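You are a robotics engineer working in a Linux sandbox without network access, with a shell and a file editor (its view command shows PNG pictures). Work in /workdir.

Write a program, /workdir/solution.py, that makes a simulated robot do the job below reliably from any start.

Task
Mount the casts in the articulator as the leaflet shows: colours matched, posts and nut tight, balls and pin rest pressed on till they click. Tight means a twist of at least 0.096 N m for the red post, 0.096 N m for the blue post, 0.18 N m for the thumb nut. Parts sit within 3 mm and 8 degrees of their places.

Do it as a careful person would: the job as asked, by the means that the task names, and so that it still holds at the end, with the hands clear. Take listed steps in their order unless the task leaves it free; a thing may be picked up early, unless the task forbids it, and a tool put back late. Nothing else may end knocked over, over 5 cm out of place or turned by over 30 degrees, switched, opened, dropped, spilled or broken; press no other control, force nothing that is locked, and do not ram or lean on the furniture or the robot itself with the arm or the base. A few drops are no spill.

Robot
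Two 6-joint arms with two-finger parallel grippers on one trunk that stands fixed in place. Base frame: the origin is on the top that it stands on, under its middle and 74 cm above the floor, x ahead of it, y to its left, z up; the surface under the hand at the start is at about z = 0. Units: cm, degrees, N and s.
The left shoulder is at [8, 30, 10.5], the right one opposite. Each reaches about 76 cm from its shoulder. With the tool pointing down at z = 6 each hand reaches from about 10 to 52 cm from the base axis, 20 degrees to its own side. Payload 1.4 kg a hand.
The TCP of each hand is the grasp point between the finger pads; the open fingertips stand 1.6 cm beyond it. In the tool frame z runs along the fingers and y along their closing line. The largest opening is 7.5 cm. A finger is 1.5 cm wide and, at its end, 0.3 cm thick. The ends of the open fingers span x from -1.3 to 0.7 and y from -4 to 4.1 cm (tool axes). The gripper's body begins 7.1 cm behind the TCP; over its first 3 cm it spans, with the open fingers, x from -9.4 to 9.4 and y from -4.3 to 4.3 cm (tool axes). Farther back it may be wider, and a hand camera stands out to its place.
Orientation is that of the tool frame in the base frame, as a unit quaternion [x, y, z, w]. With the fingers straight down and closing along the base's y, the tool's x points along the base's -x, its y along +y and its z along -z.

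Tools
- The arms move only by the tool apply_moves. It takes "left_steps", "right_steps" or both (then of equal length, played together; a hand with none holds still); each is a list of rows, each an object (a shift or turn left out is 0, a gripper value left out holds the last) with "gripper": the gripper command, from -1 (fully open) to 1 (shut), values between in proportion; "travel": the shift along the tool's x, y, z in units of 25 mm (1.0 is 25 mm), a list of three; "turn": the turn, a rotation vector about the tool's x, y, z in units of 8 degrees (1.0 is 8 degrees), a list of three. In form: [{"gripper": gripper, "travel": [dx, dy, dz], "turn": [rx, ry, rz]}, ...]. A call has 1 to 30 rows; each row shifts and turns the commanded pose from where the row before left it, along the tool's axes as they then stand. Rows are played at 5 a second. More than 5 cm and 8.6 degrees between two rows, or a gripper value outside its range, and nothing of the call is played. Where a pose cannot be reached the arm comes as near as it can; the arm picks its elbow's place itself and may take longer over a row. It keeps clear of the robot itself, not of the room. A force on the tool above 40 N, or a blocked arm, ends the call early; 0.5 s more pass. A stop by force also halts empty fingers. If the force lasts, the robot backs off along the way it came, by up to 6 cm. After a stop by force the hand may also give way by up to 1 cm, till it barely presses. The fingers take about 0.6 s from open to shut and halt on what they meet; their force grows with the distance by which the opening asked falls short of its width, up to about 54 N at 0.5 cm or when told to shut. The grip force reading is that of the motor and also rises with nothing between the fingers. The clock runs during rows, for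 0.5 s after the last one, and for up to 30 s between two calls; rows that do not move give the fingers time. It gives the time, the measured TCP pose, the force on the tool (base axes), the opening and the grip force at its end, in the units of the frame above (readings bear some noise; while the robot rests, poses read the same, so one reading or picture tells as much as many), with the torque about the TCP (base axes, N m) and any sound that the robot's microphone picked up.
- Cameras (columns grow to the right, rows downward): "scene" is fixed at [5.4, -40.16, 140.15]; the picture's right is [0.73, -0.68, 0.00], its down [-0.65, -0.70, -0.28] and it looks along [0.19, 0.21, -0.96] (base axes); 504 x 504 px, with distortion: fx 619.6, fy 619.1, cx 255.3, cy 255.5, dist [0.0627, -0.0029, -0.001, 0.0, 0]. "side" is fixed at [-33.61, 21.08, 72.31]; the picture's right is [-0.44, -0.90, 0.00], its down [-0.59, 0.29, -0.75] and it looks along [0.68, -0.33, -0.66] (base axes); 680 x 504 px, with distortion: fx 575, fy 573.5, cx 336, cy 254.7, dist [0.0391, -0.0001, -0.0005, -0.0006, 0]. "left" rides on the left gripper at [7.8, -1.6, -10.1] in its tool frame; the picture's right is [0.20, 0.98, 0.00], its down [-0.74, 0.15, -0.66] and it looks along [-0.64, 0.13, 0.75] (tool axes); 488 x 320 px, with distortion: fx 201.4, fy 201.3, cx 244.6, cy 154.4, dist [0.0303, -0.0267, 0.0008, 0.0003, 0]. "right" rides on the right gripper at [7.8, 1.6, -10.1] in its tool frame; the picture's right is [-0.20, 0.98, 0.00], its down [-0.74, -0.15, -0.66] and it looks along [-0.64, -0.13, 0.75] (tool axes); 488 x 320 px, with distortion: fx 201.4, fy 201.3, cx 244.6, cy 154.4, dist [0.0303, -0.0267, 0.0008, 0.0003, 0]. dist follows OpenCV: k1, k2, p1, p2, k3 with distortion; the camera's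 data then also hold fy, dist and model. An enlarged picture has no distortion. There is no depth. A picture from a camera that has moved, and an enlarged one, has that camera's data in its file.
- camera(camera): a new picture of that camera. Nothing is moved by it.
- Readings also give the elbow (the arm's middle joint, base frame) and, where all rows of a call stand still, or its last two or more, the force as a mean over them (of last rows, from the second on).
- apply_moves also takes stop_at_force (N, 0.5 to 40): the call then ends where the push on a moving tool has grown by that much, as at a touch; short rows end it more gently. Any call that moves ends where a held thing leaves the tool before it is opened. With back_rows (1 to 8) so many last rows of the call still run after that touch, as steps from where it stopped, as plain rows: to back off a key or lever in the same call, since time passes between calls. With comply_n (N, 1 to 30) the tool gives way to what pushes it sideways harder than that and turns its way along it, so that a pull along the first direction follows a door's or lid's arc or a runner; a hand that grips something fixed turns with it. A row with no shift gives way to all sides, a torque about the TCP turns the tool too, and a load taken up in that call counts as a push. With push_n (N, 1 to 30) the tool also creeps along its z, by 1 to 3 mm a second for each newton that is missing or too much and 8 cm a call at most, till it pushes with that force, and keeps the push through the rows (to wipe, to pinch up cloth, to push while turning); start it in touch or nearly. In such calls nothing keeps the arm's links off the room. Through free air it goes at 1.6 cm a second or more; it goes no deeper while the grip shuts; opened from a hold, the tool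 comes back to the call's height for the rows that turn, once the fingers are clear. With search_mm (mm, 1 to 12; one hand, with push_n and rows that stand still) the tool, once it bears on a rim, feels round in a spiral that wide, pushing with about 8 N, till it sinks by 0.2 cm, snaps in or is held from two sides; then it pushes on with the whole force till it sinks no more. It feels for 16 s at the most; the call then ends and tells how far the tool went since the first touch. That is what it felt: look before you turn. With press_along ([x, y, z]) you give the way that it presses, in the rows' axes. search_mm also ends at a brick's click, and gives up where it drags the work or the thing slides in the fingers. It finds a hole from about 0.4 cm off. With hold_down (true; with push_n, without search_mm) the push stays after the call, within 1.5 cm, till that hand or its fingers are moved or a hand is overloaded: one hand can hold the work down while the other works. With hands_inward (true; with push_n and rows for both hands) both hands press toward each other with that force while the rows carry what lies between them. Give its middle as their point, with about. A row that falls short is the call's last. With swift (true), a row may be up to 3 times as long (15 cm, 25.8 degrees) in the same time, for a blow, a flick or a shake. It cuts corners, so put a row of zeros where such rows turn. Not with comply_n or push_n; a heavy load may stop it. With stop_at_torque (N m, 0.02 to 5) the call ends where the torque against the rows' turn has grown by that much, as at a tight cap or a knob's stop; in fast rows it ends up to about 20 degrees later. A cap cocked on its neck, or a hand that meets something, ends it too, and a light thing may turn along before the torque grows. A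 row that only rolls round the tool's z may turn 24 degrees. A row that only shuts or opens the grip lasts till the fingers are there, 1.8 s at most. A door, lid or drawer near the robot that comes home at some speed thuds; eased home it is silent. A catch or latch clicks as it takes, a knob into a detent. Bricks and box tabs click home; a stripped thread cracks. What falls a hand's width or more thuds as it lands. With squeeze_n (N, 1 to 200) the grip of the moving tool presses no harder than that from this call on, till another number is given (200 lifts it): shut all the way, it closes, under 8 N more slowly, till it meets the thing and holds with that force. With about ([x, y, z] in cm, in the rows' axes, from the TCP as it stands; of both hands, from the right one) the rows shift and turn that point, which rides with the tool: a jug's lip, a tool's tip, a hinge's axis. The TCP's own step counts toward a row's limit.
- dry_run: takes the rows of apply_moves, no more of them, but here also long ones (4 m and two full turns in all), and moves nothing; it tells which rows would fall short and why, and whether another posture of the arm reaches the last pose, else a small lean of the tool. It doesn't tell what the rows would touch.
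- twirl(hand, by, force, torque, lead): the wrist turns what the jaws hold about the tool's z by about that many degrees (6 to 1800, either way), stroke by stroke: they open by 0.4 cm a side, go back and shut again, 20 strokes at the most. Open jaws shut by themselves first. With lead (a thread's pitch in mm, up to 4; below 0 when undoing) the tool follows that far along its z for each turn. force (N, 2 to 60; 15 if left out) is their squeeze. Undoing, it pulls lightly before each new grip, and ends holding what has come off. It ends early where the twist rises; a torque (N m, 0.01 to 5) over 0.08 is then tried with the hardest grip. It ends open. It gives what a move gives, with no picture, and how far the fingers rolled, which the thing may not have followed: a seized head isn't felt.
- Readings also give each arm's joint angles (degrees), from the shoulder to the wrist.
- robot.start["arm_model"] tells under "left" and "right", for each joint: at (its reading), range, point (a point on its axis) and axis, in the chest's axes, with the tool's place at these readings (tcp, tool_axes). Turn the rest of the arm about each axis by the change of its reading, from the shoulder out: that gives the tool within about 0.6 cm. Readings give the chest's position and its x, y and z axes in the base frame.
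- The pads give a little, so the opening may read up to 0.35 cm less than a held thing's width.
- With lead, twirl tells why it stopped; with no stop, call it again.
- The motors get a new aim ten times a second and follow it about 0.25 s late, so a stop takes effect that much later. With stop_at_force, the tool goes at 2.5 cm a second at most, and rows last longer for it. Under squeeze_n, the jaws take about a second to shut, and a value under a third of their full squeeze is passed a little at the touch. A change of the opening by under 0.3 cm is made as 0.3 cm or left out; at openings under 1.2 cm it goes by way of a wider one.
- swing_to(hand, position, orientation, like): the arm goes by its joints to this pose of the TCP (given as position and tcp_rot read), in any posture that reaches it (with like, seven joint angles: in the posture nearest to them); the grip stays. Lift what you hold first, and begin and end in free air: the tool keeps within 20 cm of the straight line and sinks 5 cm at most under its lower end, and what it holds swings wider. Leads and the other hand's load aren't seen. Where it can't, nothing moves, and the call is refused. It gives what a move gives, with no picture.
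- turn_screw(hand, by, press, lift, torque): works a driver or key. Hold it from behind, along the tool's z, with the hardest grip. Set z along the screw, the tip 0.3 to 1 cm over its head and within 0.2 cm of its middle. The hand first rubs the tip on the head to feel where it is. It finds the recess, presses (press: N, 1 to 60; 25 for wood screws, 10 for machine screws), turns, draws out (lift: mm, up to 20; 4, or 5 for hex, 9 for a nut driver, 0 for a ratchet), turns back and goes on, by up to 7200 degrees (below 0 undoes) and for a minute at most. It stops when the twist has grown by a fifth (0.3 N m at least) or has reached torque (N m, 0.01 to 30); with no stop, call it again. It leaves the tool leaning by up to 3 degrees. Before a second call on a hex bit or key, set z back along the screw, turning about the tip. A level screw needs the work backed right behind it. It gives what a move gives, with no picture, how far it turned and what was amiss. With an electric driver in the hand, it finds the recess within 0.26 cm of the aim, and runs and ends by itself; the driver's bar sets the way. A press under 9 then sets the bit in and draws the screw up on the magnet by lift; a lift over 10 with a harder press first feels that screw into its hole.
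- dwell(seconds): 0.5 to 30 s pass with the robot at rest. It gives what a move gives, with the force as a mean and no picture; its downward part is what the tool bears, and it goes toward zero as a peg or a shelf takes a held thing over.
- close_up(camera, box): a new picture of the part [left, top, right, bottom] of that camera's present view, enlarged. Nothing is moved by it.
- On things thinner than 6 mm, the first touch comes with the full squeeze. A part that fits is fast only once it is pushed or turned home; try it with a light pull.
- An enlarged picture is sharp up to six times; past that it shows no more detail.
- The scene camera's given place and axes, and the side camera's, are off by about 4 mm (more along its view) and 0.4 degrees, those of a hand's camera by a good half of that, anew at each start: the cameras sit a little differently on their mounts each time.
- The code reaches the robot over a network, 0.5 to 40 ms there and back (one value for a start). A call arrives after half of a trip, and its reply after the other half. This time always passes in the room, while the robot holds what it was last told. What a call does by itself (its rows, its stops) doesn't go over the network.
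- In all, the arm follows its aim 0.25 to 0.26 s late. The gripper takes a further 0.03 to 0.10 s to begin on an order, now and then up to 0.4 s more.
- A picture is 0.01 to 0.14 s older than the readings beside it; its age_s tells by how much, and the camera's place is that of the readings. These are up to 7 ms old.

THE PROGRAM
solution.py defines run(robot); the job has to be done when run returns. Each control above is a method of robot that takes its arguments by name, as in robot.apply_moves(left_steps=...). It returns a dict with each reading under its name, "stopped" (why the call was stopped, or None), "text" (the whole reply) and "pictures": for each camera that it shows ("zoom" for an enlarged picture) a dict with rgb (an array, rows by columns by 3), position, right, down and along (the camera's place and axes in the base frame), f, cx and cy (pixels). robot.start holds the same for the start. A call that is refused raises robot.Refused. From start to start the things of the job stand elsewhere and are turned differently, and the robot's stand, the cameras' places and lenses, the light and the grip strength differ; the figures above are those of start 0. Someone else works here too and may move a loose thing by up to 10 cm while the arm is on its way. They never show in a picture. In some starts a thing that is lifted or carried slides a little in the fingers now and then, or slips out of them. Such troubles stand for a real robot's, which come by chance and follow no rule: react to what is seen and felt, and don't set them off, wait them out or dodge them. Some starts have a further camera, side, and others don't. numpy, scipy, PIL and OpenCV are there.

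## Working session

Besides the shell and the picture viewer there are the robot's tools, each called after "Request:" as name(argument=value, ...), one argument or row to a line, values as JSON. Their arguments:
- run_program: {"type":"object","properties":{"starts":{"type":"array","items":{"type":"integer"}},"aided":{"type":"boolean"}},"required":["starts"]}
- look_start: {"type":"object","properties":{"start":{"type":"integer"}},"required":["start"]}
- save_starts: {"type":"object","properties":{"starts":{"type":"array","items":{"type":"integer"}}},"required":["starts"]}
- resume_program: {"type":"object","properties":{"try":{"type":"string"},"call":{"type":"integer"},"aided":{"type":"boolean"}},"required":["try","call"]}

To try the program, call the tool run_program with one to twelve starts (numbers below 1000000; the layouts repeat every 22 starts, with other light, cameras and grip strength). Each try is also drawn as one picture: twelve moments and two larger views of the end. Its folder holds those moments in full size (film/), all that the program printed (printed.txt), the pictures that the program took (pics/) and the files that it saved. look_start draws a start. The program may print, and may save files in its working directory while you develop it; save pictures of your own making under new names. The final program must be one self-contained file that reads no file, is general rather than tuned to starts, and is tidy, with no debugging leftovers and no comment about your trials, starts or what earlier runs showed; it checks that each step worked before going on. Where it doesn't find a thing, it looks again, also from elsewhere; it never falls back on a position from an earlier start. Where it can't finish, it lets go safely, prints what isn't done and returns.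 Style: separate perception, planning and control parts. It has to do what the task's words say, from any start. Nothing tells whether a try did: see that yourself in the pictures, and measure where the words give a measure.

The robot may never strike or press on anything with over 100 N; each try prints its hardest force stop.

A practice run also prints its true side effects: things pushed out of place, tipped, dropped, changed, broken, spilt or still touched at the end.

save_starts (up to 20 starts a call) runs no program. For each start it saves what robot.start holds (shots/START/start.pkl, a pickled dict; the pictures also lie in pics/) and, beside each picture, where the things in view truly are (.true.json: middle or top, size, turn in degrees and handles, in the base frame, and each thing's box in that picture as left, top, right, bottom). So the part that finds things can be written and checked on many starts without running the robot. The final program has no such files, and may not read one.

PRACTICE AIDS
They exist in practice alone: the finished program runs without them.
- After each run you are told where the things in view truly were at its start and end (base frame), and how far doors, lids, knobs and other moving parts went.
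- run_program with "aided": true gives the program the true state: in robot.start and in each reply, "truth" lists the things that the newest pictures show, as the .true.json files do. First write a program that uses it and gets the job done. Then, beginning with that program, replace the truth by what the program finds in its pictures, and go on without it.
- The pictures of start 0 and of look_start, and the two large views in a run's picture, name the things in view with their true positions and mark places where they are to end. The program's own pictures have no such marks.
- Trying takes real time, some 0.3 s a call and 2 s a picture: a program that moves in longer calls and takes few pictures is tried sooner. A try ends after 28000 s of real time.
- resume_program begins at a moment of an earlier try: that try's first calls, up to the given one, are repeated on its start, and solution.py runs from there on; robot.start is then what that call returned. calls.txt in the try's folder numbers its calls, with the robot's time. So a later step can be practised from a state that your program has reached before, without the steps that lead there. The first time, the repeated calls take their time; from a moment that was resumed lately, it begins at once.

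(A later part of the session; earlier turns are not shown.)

```bash
cd /workdir && cat src/c_weyes.py src/c_vision.py
```

```text
# ======================================================================================
# Perception: looking at known things
# ======================================================================================

SIDES = ("left", "right")
SURE_MATCH = 0.58
SURPRISING = 20
MAST_POSE = pose((0, 0, 9), rot(-19 * DEG * Y))
MAST = Blob(np.array([(0, 0, 2, 5.2), (0, 0, 7, 4.2)] + [(*point(MAST_POSE, k * Z), 2.2) for k in range(0, 90, 2)]))


class Eyes:
    """Takes enlarged pictures, fits the things in them and hands the result to the belief."""

    def __init__(self, robot, belief):
        self.robot, self.belief = robot, belief
        self.lenses = {name: Picture(robot.start["pictures"][name]) for name in SIDES + ("scene",)}
        self.openings = {side: robot.start[f"{side}_grip_width"] for side in SIDES}
        self.viewpoints, self.random = {}, np.random.default_rng(0)
        belief.put("scene camera", None, self.lenses["scene"].read_pose, spread((0.35, 0.35, 0.6), 0.35))
        for side in SIDES:
            mount = inverse(reading_pose(robot.start, side)) @ self.lenses[side].read_pose
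            belief.put(f"{side} camera", side, mount, spread((0.22, 0.22, 0.3), 0.3))

    def picture(self, camera, points, margin):
        """An enlarged picture around points of the room, with a margin in cm."""
        lens = self.lenses[camera]
        seen = carry(inverse(self.belief.pose(f"{camera} camera")), points)
        pixels = lens.project(seen).clip(0, lens.size)
        reach = (pixels.max(0) - pixels.min(0)) / 2 + margin * lens.focal / max(np.median(seen[:, 2]), 5)
        half = lens.size / 2 * np.clip((2 * reach / lens.size).max(), 1 / 6, 0.995)
        middle = np.clip((pixels.max(0) + pixels.min(0)) / 2, half + 0.1, lens.size - half - 0.1)
        reply = self.robot.close_up(camera=camera, box=np.r_[middle - half, middle + half].tolist())
        return Picture(reply["pictures"]["zoom"])

    def whole_picture(self, camera):
        reply = self.robot.close_up(camera=camera, box=[0, 0, *self.lenses[camera].size.tolist()])
        return Picture(reply["pictures"]["zoom"])

    def look(self, camera, names, focus=None):
        """Look at the named things, or at points of them; returns how well each one matched."""
        if focus is None:
            focus = np.vstack([carry(self.belief.pose(n), SHAPES[n].corners) for n in names])
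        doubt = np.sqrt(self.belief.expect(names, f"{camera} camera")[1].diagonal().reshape(-1, 6)[:, :3].sum(1).max())
        return self.study(self.picture(camera, focus, 0.7 + 2.5 * doubt), camera, names)

    def see_fingers(self, side):
        """Learn how a hand's camera sits on its mount from where the fingertips show."""
        belief, frame, shape = self.belief, f"{side} camera", fingertips(self.openings[side])
        picture = self.picture(side, carry(belief.pose(side), shape.points), 1.0)
        poses, covariance = belief.expect([side], frame)
        fit, = fit_shapes(picture, [shape], poses, covariance + spread(0.15, 0.3), groups=[[0]])
        finding = side, frame, fit.pose, np.linalg.inv(spread(0.07, 1.5)), np.zeros(6)
        if fit.match > SURE_MATCH and belief.surprise(*finding) < SURPRISING:
            belief.absorb([finding])
        return fit

    def arms_in(self, camera):
        """What hides things from a camera: the arms' shapes, with their poses in its frame."""
        back = inverse(self.belief.pose(f"{camera} camera"))
        shapes = [(hand_shape(self.openings[side]), back @ self.belief.pose(side)) for side in SIDES]
        shapes.append((MAST, back))
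        for side, hand in self.belief.hands.items():
            if side != camera:
                balls = arm_balls(hand, side, hand.joints, self.openings[side])
                shapes.append((Blob(balls[(balls[:, 3] > 1.4) | (balls[:, 3] == 0.9)] + (0, 0, 0, 0.3)), back))
        return shapes

    def study(self, picture, camera, names):
        fits, subject = self.fit(picture, camera, names), names[0]
        if self.belief.root(subject) == camera and fits[subject].match < SURE_MATCH:
            if self.follow_slide(picture, camera, subject):
                fits = self.fit(picture, camera, names)
        self.absorb(camera, fits, subject)
        return fits

    def follow_slide(self, picture, camera, name):
        """Whether a held part plainly matches farther down in the fingers; then the belief moves it there."""
        belief, shape = self.belief, SHAPES[name]
        (T,), covariance = belief.expect([name], f"{camera} camera")
        down, arms = -belief.pose(name)[2, :3], self.arms_in(camera)
        covariance = covariance + leeway(shape, T) + block_diag(0.2 ** 2 * np.outer(down, down), np.zeros((3, 3)))
        best = max((fit_shapes(picture, [shape], [T @ pose(slide * down)], covariance, arms)[0]
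                    for slide in np.arange(0, 0.5 * shape.radius + 0.4, 0.35)), key=lambda fit: fit.match * fit.good)
        slide = step_of(inverse(T) @ best.pose)[:3] @ down
        if not best.good or best.match < SURE_MATCH or slide < 0.3:
            return False
        belief.frames[name].pose = belief.frames[name].pose @ pose(slide * down)
        belief.sag(name, 0.3)
        return True

    def fit(self, picture, camera, names):
        """Fit the named things, and the other parts in view, to a picture."""
        belief, frame = self.belief, f"{camera} camera"
        back = inverse(belief.pose(frame))
        known = {n: back @ belief.pose(n) for n in belief.known(SHAPES)}
        fitted = [n for n, T in known.items() if n in names or n not in SCENERY and shows(picture, SHAPES[n], T)]
        fitted = sorted(fitted, key=lambda n: (n not in names, -SHAPES[n].radius))[:max(len(names), 7)]
        others = self.arms_in(camera) + [(SHAPES[n], T) for n, T in known.items() if n not in fitted]
        shapes, (poses, covariance) = [SHAPES[n] for n in fitted], belief.expect(fitted, frame)
        covariance = covariance + block_diag(*map(leeway, shapes, poses))
        named = [k for k, n in enumerate(fitted) if n in names]
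        groups = [[k for k, n in enumerate(fitted) if belief.root(n) != camera]] + [[k] for k in named]
        best = None
        for widen, scatter in self._searches(covariance):
            doubt = widen ** 2 * covariance
            start = self.random.multivariate_normal(np.zeros(len(doubt)), doubt, check_valid="ignore", method="eigh")
            fits = fit_shapes(picture, shapes, poses, doubt, others, groups, scatter * start)
            score = sum(f.length * (f.match - 0.3) for f in fits) / (1 + 0.04 * widen)
            if best is None or score > best[0]:
                best = score, fits
            if all(best[1][k].match > SURE_MATCH or best[1][k].length < 12 * (k > 0) for k in named):
                break
        return dict(zip(fitted, best[1]))

    @staticmethod
    def _searches(covariance):
        """For each search in turn: how much wider than the doubt it is, and how far off it sets out."""
        turn = np.sqrt(covariance.diagonal().reshape(-1, 6)[:, 3:].sum(1).max())
        count = 10 if turn > 4.5 * DEG else 3 if turn > 3 * DEG else 0
        return [(1, 0), (3, 0)] + [(1, 0.8)] * count

    def absorb(self, camera, fits, subject):
        """Hand fits to the belief. Like views err alike, so each thing has an image that is a little off it.

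        A surprising fit counts only for the subject of the look and for things that plainly match.
        """
        belief, frame, findings = self.belief, f"{camera} camera", {}
        fits = {name: fit for name, fit in fits.items() if fit.good}
        for name, fit in fits.items():
            image, eye = f"{name} as {camera} sees it", inverse(fit.pose)[:3, 3]
            if image not in belief.frames:
                belief.put(image, name, np.eye(4), np.zeros((6, 6)))
            change = norm(eye - self.viewpoints.get(image, -1e3 * eye)) / norm(eye - SHAPES[name].centre)
            self.viewpoints[image] = eye
            offness = np.linalg.inv(fit.information / 4 + np.linalg.inv(leeway(SHAPES[name], fit.pose)))
            belief.fade(image, 0.97 * np.exp(-change / 0.6), offness)
            findings[name] = image, frame, fit.pose, fit.information, fit.gradient
        for name, fit in fits.items():
            on_table = belief.frames[name].parent is None
            plain = fit.match > SURE_MATCH and (name == subject or on_table and fit.length > 8)
            for size in 0.05 * 1.6 ** np.arange(8):
                if belief.surprise(*findings[name]) < SURPRISING:
                    break
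                if not plain:
                    del findings[name]
                    break
                if belief.root(name):
                    belief.loosen(name, spread(size / 2, 12 * size))
                    belief.sag(name, 1.5 * size)
                elif belief.frames[name].parent or lies(belief.pose(name)):
                    belief.loosen(name, spread(size, 12 * size))
                else:
                    belief.stir(name, size, 4 * size)
                if camera in SIDES and belief.frames[name].parent is None:
                    belief.shake(camera, size)
        if findings:
            belief.absorb(list(findings.values()))


def leeway(shape, T):
    """How far off a shape at the pose T in a camera's frame may seem to be; most of all in its distance."""
    sight = inverse(T)[:3, 3] - shape.centre
    covariance = spread(0.06, 0.07 / shape.radius / DEG)
    covariance[:3, :3] += np.outer(sight, sight) * (0.06 / shape.radius) ** 2
    about_centre = adjoint(pose(shape.centre))
    return about_centre @ covariance @ about_centre.T


def shows(picture, shape, T):
    corners = carry(T, shape.corners[::3])
    return (picture.inside(picture.project(corners)) & (corners[:, 2] > 3)).mean() > 0.15
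# ======================================================================================
# Perception: fitting shapes to pictures
# ======================================================================================


class Picture:
    """A picture without distortion, and the pose that the robot gives for its camera."""

    def __init__(self, data):
        self.rgb = np.ascontiguousarray(data["rgb"], np.float32)
        self.size = np.array(self.rgb.shape[1::-1])
        self.focal, self.centre = data["f"], np.array([data["cx"], data["cy"]]) - 0.5
        self.read_pose = camera_pose(data)
        self._gradients = {}

    def project(self, points):
        return self.focal * points[..., :2] / np.maximum(points[..., 2:], 0.5) + self.centre

    def inside(self, pixels, border=3):
        return ((pixels > border) & (pixels < self.size - 1 - border)).all(-1)

    def gradients(self, blur):
        """The colour gradients along columns and rows, and the brightness, at one blur."""
        if blur not in self._gradients:
            soft = cv2.GaussianBlur(self.rgb, (0, 0), blur)
            slopes = [cv2.Sobel(soft, cv2.CV_32F, dx, 1 - dx, scale=1 / 8) for dx in (1, 0)]
            self._gradients[blur] = *slopes, cv2.GaussianBlur(self.rgb.mean(2), (0, 0), 2 * blur) + 25
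        return self._gradients[blur]


def camera_pose(data):
    return pose(data["position"], rot(rotvec(np.array([data["right"], data["down"], data["along"]]).T)))


def sample(image, pixels):
    grid = np.ascontiguousarray(pixels, np.float32).reshape(pixels.shape[0], -1, 2)
    return cv2.remap(image, grid, None, cv2.INTER_LINEAR, borderMode=cv2.BORDER_REPLICATE).reshape(
        pixels.shape[:-1] + image.shape[2:])


@dataclass
class Outline:
    """The edge points of a shape that a picture should show."""
    points: np.ndarray
    pixels: np.ndarray
    normals: np.ndarray
    weights: np.ndarray
    rim: np.ndarray
    swell: np.ndarray


def in_sight(picture, points, shapes):
    """The indices of those points in the camera's frame that a picture shows, with shapes (shape, pose) in the way."""
    shown = np.flatnonzero(picture.inside(picture.project(points)) & (points[:, 2] > 2))
    for shape, T in shapes:
        probes, eye, free = carry(inverse(T), points[shown]), inverse(T)[:3, 3], np.ones(len(shown), bool)
        if (norm(np.cross(unit(probes - eye), shape.centre - eye)) < shape.radius).any():
            for solid in shape.solids:
                free &= ~solid.blocks(eye, probes)
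        shown = shown[free]
    return shown


def visible_outline(picture, shape, T, others=()):
    """The outline of a shape at pose T in the camera's frame; others (shape, pose) may hide it."""
    eye = inverse(T)[:3, 3]
    points, tangents, lengths, outward, rim = shape.outline(eye)
    placed = carry(T, points)
    pixels = picture.project(placed)
    shown = in_sight(picture, carry(T, points + 0.04 * outward), [(shape, T), *others])
    along = (picture.project(placed[shown] + 0.01 * tangents[shown] @ T[:3, :3].T) - pixels[shown]) / 0.01
    normals = unit(along)[:, ::-1] * (1, -1)
    outside = picture.project(placed[shown] + 0.01 * outward[shown] @ T[:3, :3].T) - pixels[shown]
    swell = (outside * normals).sum(1) / 0.01
    return Outline(points[shown], pixels[shown], normals, lengths[shown] * norm(along), rim[shown], swell)


def edge_candidates(picture, outline, reach, blur, count=4):
    """The strongest edges near each outline point: their offsets along its normal, and strengths."""
    gx, gy, brightness = picture.gradients(blur)
    step = max(0.5, blur / 2)
    offsets = np.arange(-np.ceil(reach / step) - 1, np.ceil(reach / step) + 2) * step
    n = outline.normals[:, None]
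    t = n[..., ::-1] * (1, -1)
    places = outline.pixels[:, None] + offsets[:, None] * n
    dx, dy = (sum(sample(g, places + s * t) for s in (-1.5, 0, 1.5)) / 3 for g in (gx, gy))
    across, along = (norm(dx * v[..., :1] + dy * v[..., 1:]) for v in (n, t))
    left, middle, right = across[:, :-2], across[:, 1:-1], across[:, 2:]
    peak = (middle > left) & (middle >= right) & picture.inside(places[:, 1:-1], 1)
    contrast = np.maximum(across - 1.5 * along, 0)[:, 1:-1] * blur / sample(brightness, places[:, 1:-1])
    strength = np.where(peak, contrast ** 2 / (contrast ** 2 + 0.04 ** 2), 0)
    exact = offsets[1:-1] + step * np.clip((right - left) / (2 * (2 * middle - left - right) + 1e-9), -0.5, 0.5)
    best = np.argsort(-strength * np.exp(-0.5 * (exact / reach) ** 2), 1)[:, :count]
    return np.take_along_axis(exact, best, 1), np.take_along_axis(strength, best, 1)


def edge_misses(picture, outline, candidates, T, width):
    """For the shape at pose T: each outline point's way to its edge, and the trust in that."""
    offsets, strengths = candidates
    moved = ((picture.project(carry(T, outline.points)) - outline.pixels) * outline.normals).sum(1)
    misses = offsets - moved[:, None]
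    likely = strengths * np.exp(-0.5 * (misses / width) ** 2)
    total = likely.sum(1)
    return (likely * misses).sum(1) / (total + 1e-9), total / (total + 0.25)


def pixel_slopes(picture, points, normals, T):
    """How far points of a shape move along these directions of the picture with a step of T."""
    placed = carry(T, points)
    pull = picture.focal / placed[:, 2:] * np.c_[normals, -(normals * placed[:, :2]).sum(1) / placed[:, 2]] @ T[:3, :3]
    return np.c_[pull, np.cross(points, pull)]


def best_shift(picture, outlines, covariance):
    """The shift in the picture that lays outlines best on its edges, given the shift's covariance."""
    pixels, normals, weights = map(np.concatenate, zip(*((o.pixels, o.normals, o.weights) for o in outlines)))
    gx, gy, brightness = picture.gradients(1.5)
    doubled = np.stack([(gx * gx - gy * gy).sum(2), 2 * (gx * gy).sum(2)], -1)
    doubled /= (norm(doubled) + (0.03 * brightness) ** 2)[..., None]
    reach = int(np.clip(3.5 * np.sqrt(covariance.diagonal().max()), 4, 160))
    field_ = cv2.GaussianBlur(doubled.astype(np.float32), (0, 0), np.clip(reach / 25, 1, 3))
    stamp = np.zeros_like(field_)
    columns, rows = np.round(pixels).astype(int).clip(0, picture.size - 1).T
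    doubled_normals = np.c_[normals[:, 0] ** 2 - normals[:, 1] ** 2, 2 * normals.prod(1)]
    np.add.at(stamp, (rows, columns), weights[:, None] * doubled_normals)
    score = cv2.matchTemplate(cv2.copyMakeBorder(field_, *[reach] * 4, cv2.BORDER_CONSTANT), stamp, cv2.TM_CCORR)
    shifts = np.stack(np.meshgrid(*[np.arange(-reach, reach + 1.0)] * 2), -1)
    unlikely = (shifts @ np.linalg.inv(covariance + 4 * np.eye(2)) * shifts).sum(-1)
    return shifts.reshape(-1, 2)[(score / score.max() - 0.02 * unlikely).argmax()]


SWELL = 0.04


@dataclass
class Fit:
    """A shape's pose in the camera's frame, and what the picture alone says about a step from it."""
    pose: np.ndarray
    information: np.ndarray
    gradient: np.ndarray
    match: float
    length: float

    @property
    def good(self):
        return self.match > 0.45 and self.length > 2


def first_guess(picture, outlines, poses, covariance, groups, scale):
    """Steps that shift each group of outlines in turn onto the picture's edges."""
    steps = np.zeros(len(covariance))
    for group in groups:
        group = [k for k in group if len(outlines[k].points) > 5]
        slope, total = np.zeros((2, len(steps))), sum(outlines[k].weights.sum() for k in group)
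        for k in group:
            middle, share = np.tile(outlines[k].points.mean(0), (2, 1)), outlines[k].weights.sum() / total
            slope[:, 6 * k:6 * k + 6] = share * pixel_slopes(picture, middle, np.eye(2), poses[k])
        doubt = slope @ covariance @ slope.T
        if np.sqrt(doubt.trace()) > 0.12 * scale:
            moved = [(outlines[k], poses[k] @ nudge(steps[6 * k:6 * k + 6])) for k in group]
            drawn = [replace(o, pixels=picture.project(carry(T, o.points))) for o, T in moved]
            shift = best_shift(picture, drawn, doubt)
            gain = covariance @ slope.T @ np.linalg.inv(doubt + (0.04 * scale) ** 2 * np.eye(2))
            steps, covariance = steps + gain @ shift, covariance - gain @ slope @ covariance
    return steps


def fit_shapes(picture, shapes, poses, covariance, others=(), groups=(), start=None):
    """Fit shapes whose expected poses in the camera's frame have this joint covariance.

    Others (shape, pose) only hide them. The search sets out from the steps in start, and first
    shifts each group of shapes as a whole. A shape may look thicker or thinner by about SWELL,
    so its thickness says little about its distance.
    """
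    count = len(shapes)
    steps = np.zeros((count, 6)) if start is None else start.reshape(count, 6).copy()

    def placed():
        return [T @ nudge(s) for T, s in zip(poses, steps)]

    def outlines():
        now = list(zip(shapes, placed()))
        return [visible_outline(picture, *now[k], now[:k] + now[k + 1:] + list(others)) for k in range(count)]

    def evidence(seen, found, width):
        information, gradient, trusts = np.zeros((count, 6, 6)), np.zeros((count, 6)), [np.zeros(0)] * count
        for k, (outline, candidates, T) in enumerate(zip(seen, found, placed())):
            if candidates is not None:
                miss, trusts[k] = edge_misses(picture, outline, candidates, T, width)
                slope = np.c_[pixel_slopes(picture, outline.points, outline.normals, T), outline.swell]
                weighted = slope.T * trusts[k] * outline.weights / (25 * width ** 2)
                full, pull = weighted @ slope, weighted @ miss
                share = full[:6, 6] / (full[6, 6] + SWELL ** -2)
                information[k], gradient[k] = full[:6, :6] - np.outer(share, full[6, :6]), pull[:6] - share * pull[6]
        return information, gradient, trusts

    scale = picture.focal / np.mean([max(point(T, s.centre)[2], 5) for s, T in zip(shapes, poses)])
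    if groups:
        steps += first_guess(picture, outlines(), placed(), covariance, groups, scale).reshape(count, 6)
    fine = float(np.clip(0.025 * scale, 0.7, 1.2))
    for width in (np.array([0.16, 0.09, 0.05, 0]) * scale).clip(fine):
        seen = outlines()
        blur = 1.0 if width < 3.5 else 1.5
        found = [edge_candidates(picture, o, 3 * width, blur) if len(o.points) else None for o in seen]
        for _ in range(5):
            information, gradient, _ = evidence(seen, found, width)
            information = block_diag(*information)
            pulled = gradient.ravel() + information @ steps.ravel()
            steps = (covariance @ np.linalg.solve(np.eye(6 * count) + information @ covariance, pulled)).reshape(-1, 6)
    fits = []
    for outline, T, information, gradient, trust in zip(seen, placed(), *evidence(seen, found, fine)):
        weights = outline.weights * np.where(outline.rim, 1, 0.5)
        match = float(trust @ weights / (weights.sum() + 1e-9) / 0.8)
        fits.append(Fit(T, information, gradient, match, outline.weights.sum() / scale))
    return fits
```

```bash
cd /workdir && ls runs/052_start282 | head; ls runs/052_start282/pics | sed -n 1,400p | grep -E "^(001|002|103|104|107|137|203)_"; cat dev/cp.py; python3 dev/cp.py 052_start282 1,2,103,104,107,137 3
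```

```text
calls.txt
cp_0.pkl
film
film.png
log.txt
pics
printed.txt
solution.py
001_zoom.json
001_zoom.png
002_zoom.json
002_zoom.png
104_zoom.json
104_zoom.png
107_zoom.json
107_zoom.png
"""cp.py run call,call,... [cols] : the pictures taken at these calls -> pics/m1.png"""
import sys,glob,cv2
sys.path.insert(0,'/workdir/dev')
from rect import tile,out
def files(run):
    fs=sorted(glob.glob(f'/workdir/runs/{run}/pics/*_zoom.png'),key=lambda f:int(f.split('/')[-1].split('_')[0]))
    return {int(f.split('/')[-1].split('_')[0]):f for f in fs}
def by_call(run):
    k=0; m={}
    for l in open(f'/workdir/runs/{run}/calls.txt'):
        p=l.split()
        if p[3] in('close_up','camera'): m[int(p[0])]=k; k+=1
    fs=list(files(run).values())
    return {c:fs[k] for c,k in m.items() if k<len(fs)}
if __name__=='__main__':
    m=by_call(sys.argv[1]); cols=int(sys.argv[3]) if len(sys.argv)>3 else 3; ims=[]
    for a in sys.argv[2].split(','):
      lo,hi=map(int,(a.split('-')*2)[:2])
      for c in range(lo,hi+1):
        if c in m:
            im=cv2.imread(m[c]); w=1560//cols; im=cv2.resize(im,(w,int(im.shape[0]*w/im.shape[1])),interpolation=cv2.INTER_AREA); cv2.putText(im,str(c),(4,16),0,.55,(255,0,255),2); ims.append(im)
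    out(tile(ims[:20],cols))
```

View /workdir/pics/m1.png

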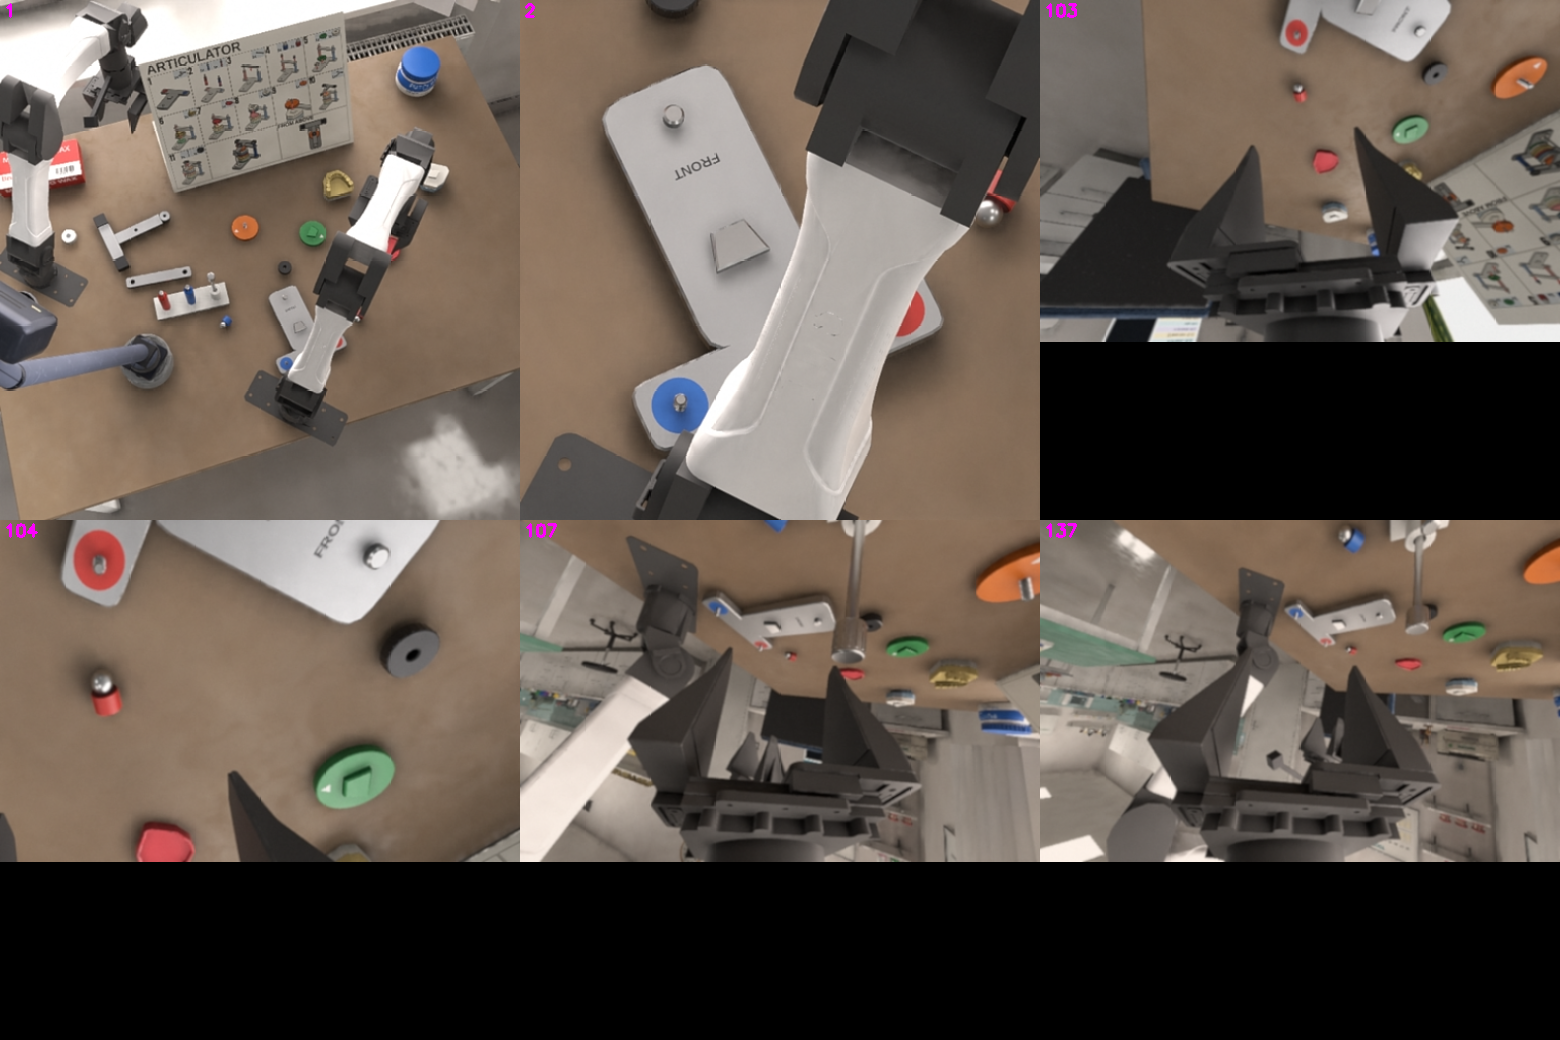

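```bash
cd /workdir && python3 dev/cp.py 052_start282 32-35,58-60,70,80,86-88,92,170,184 4; sed -n 1,175p src/e_room.py
```

```text
def _finger_balls():
    """Balls (x, y outward from the pad, z, radius) that fill one finger, in tool axes."""
    balls = []
    for z, left, thick in ((1.42, -0.7, 0.3), (1.0, -1.1, 0.42), (0.5, -1.55, 0.56), (0.0, -2.0, 0.7),
                           (-0.7, -2.7, 0.95), (-1.5, -3.7, 1.25), (-2.4, -5.2, 1.7), (-3.4, -7.0, 2.2),
                           (-4.7, -9.4, 2.4)):
        r = thick / 2
        count = int(min(5, np.ceil((0.55 - left) / (2.2 * r)) + 1))
        balls += [(x, r, z, r) for x in np.linspace(left + r, 0.55 - r, count)]
    return np.array(balls)


FINGER_BALLS = _finger_balls()
LINK_BALLS = 16


def hand_balls(opening, camera_side):
    """Balls (x, y, z, radius) that fill the hand with its camera, in tool axes."""
    fingers = [(FINGER_BALLS + (0, opening / 2, 0, 0)) * (1, side, 1, 1) for side in (1, -1)]
    body = [(x, y, -6.7, 1.5) for x in (-8.0, -5.6, -3.2, -0.7) for y in (-3.0, -1.0, 1.0, 3.0)]
    body += [(-4.56, 0, z, 3.4) for z in (-10.0, -13.0, -16.0)] + [(-8.0, 0, -9.7, 2.2)]
    body += [(x, camera_side * (x + 2) / 6.5, -11.7, 0.9) for x in (0.0, 2.0, 4.0, 6.0)]
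    body += [(8.6, camera_side * 1.75, -11.0, 2.4)]
    return np.vstack(fingers + [body])


@functools.cache
def link_balls(chain):
    """Balls that fill the arm's links at the rest posture: (link, balls) pairs."""
    _, shoulder, elbow, pitch, yaw, _ = chain.points
    upward = unit(np.cross(pitch - elbow, chain.axes[1]))
    knee = elbow + 4.5 * upward + 4 * unit(pitch - elbow)

    def row(a, b, count, radius):
        return np.c_[np.linspace(a, b, count), np.full(count, radius)]

    return [(1, row(shoulder + 0.3 * (elbow - shoulder), elbow, 5, 4.6)),
            (2, row(knee, pitch, 7, 4.3)),
            (3, np.vstack([row((pitch + yaw) / 2, yaw, 2, 4.6), [(*yaw - 2 * chain.axes[4], 4.3)]])),
            (4, row(chain.wrist, chain.wrist, 1, 3.8))]


def placed_balls(T, balls):
    centres = carry(T, balls[..., :3])
    return np.concatenate([centres, np.broadcast_to(balls[..., 3:], centres.shape[:-1] + (1,))], -1)


def arm_balls(hand, side, joints, opening, load=None):
    """Balls that fill an arm, its hand and its load (balls in tool axes), for one or many postures."""
    links = hand.footing @ np.array(hand.chain.links(joints + hand.joint_errors(hand.joints)))
    tool = links[5] @ hand.chain.tool
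    balls = [placed_balls(links[k], b) for k, b in link_balls(hand.chain)]
    balls.append(placed_balls(tool, hand_balls(opening, 1 if side == "right" else -1)))
    return np.concatenate(balls + ([] if load is None else [placed_balls(tool, load)]), -2)


class Room:
    """The table top and upright boxes with rounded corners that an arm has to keep clear of."""

    def __init__(self, boxes):
        poses, self.halves, self.rounding = (np.array(column, np.float32) for column in zip(*boxes))
        self.frames, self.centres = inverse(poses).astype(np.float32), poses[:, :3, 3]
        self.sizes = norm(self.halves)

    def clearance(self, balls, table=0.0, most=5.0):
        """The least free space, up to most, around each set of balls (n x m x 4)."""
        centres, radii = balls[..., :3].astype(np.float32), balls[..., 3].astype(np.float32)
        least = np.minimum((centres[..., 2] - radii).min(-1) + table, most)
        low, high = (centres - radii[..., None]).min(1), (centres + radii[..., None]).max(1)
        away = norm(np.maximum(np.maximum(low[:, None] - self.centres, self.centres - high[:, None]), 0))
        for k, near in enumerate((away - self.sizes < most).T):
            if not near.any():
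                continue
            over = np.abs(centres[near] @ self.frames[k, :3, :3].T + self.frames[k, :3, 3]) - self.halves[k]
            dx, dy = over[..., 0] + self.rounding[k], over[..., 1] + self.rounding[k]
            flat = np.hypot(np.maximum(dx, 0), np.maximum(dy, 0)) + np.minimum(np.maximum(dx, dy), 0)
            flat -= self.rounding[k]
            tall = over[..., 2]
            distance = np.hypot(np.maximum(flat, 0), np.maximum(tall, 0)) + np.minimum(np.maximum(flat, tall), 0)
            least[near] = np.minimum(least[near], (distance - radii[near]).min(-1))
        return least


class Guard:
    """Tells how far postures stay from those in which the robot halts an arm near its own body, or it has touched."""
    FINGER = np.array([(0.1, 0, 0.6, 0.6), (0.1, 0.8, -2.9, 0.8), (-3.5, -0.5, -3.6, 2.2),
                       (-0.2, 1.6, -6.2, 1.2), (-4.4, 0.8, -6.8, 1.9), (-8, 1.2, -6.2, 1.5)])
    HAND = np.array([(8.6, 1.9, -11.3, 1.3), (7.1, 1.9, -10.3, 1.4), (-7.3, 1.8, -7.3, 2.2), (-7.3, -1.8, -7.3, 2.2),
                     (-4.6, 0, -9.5, 3.7), (-4.6, 0, -14.5, 3), (-4.6, 0, -17.5, 3)])

    def __init__(self, chain, side):
        self.chain, self.hand = chain, self.HAND * (1, 1 if side == "right" else -1, 1, 1)
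        feet = [(pose(chain.foot * (1, side, 1)), (1.7, 8.8, 4.4), 0.1) for side in (1, -1)]
        self.fixed = Room(feet + [(pose(), (1.9, 1.9, 7.2), 1.9), (MAST_POSE @ pose(40 * Z), (0.1, 0.1, 40), 0.1)])
        _, shoulder, elbow, pitch, yaw, _ = chain.points
        self.shoulder = np.array([(*shoulder, 5.0), (*chain.foot[:2], shoulder[2], 4.8)])
        self.upper = np.c_[shoulder + np.outer((0.15, 0.3, 0.45, 0.6), elbow - shoulder), (4.9, 3.9, 4.1, 3.0)]
        self.wrist = np.array([(*pitch, 4.3), (*yaw, 3.7)])
        self.halts, self.touches = [], []

    def note_halt(self, joints, opening):
        """Take in that the robot halted the arm in this posture."""
        free = self.clearance(joints[None], opening)[0]
        if free < 2:
            self.halts.append((joints, free + 0.3))

    def clearance(self, joints, opening):
        links = self.chain.links(joints)
        fingers = [(self.FINGER + (0, opening / 2, 0, 0)) * (1, side, 1, 1) for side in (1, -1)]
        hand = placed_balls(links[5] @ self.chain.tool, np.vstack([self.hand, *fingers]))
        arm = np.hstack([placed_balls(links[0], self.shoulder), placed_balls(links[1], self.upper)])[:, None]
        apart = norm(hand[:, :, None, :3] - arm[..., :3]) - hand[:, :, None, 3] - arm[..., 3]
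        fixed = self.fixed.clearance(np.hstack([hand, placed_balls(links[3], self.wrist)]), np.inf, 8.0) - 2.5
        errors = [np.maximum(error - 0.12 * norm((joints - at) * JOINT_WEIGHTS), 0) for at, error in self.halts]
        touches = [norm((joints - at) * JOINT_WEIGHTS) - 3 for at in self.touches]
        return np.min([np.minimum(apart.min((1, 2)), fixed) - sum(errors), *touches], 0)


JOINT_WEIGHTS = np.array([40.0, 40.0, 35.0, 25.0, 20.0, 14.0])


def joint_way(a, b, step=1.5):
    count = int(np.ceil(norm((b - a) * JOINT_WEIGHTS) / step)) + 1
    return np.linspace(a, b, max(count, 2))


def find_route(start, goal, clearance, draw, margin):
    """Postures that lead from start to goal and keep a margin, except close to their ends."""
    ends = np.array([start, goal])
    at_ends = np.minimum(clearance(ends) - 0.15, margin)

    def free(a, b):
        way = joint_way(a, b)
        away = norm((way[:, None] - ends) * JOINT_WEIGHTS)
        needed = np.minimum((at_ends + 0.1 * away).min(1), margin)
        return all((clearance(way[s]) >= needed[s]).all() for s in (np.s_[len(way) // 2 % 4::4], np.s_[:]))

    if free(start, goal):
        return [start, goal]
    random = np.random.default_rng(0)
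    trees = [([start], [None]), ([goal], [None])]

    def grow(tree, aim, longest):
        nodes, parents = tree
        distances = norm((np.array(nodes) - aim) * JOINT_WEIGHTS)
        k = int(distances.argmin())
        new = nodes[k] + (aim - nodes[k]) * min(1, longest / (distances[k] + 1e-9))
        if not free(nodes[k], new):
            return None
        nodes.append(new)
        parents.append(k)
        return new

    def branch(tree):
        k, out = len(tree[0]) - 1, []
        while k is not None:
            out.append(tree[0][k])
            k = tree[1][k]
        return out

    for turn, aim in enumerate(draw(random)):
        new = grow(trees[turn % 2], aim, random.uniform(6, 30))
        if new is not None and grow(trees[1 - turn % 2], new, np.inf) is not None:
            route = branch(trees[0])[::-1] + branch(trees[1])[1:]
            break
    else:
        return None
    for _ in range(2):
        dense = [route[0]] + [q for a, b in zip(route, route[1:]) for q in joint_way(a, b, 8)[1:]]
        route, k = [dense[0]], 0
        while k < len(dense) - 1:
            k = next((j for j in range(len(dense) - 1, k + 1, -1) if free(dense[k], dense[j])), k + 1)
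            route.append(dense[k])
        route = route[::-1]
    return route
```

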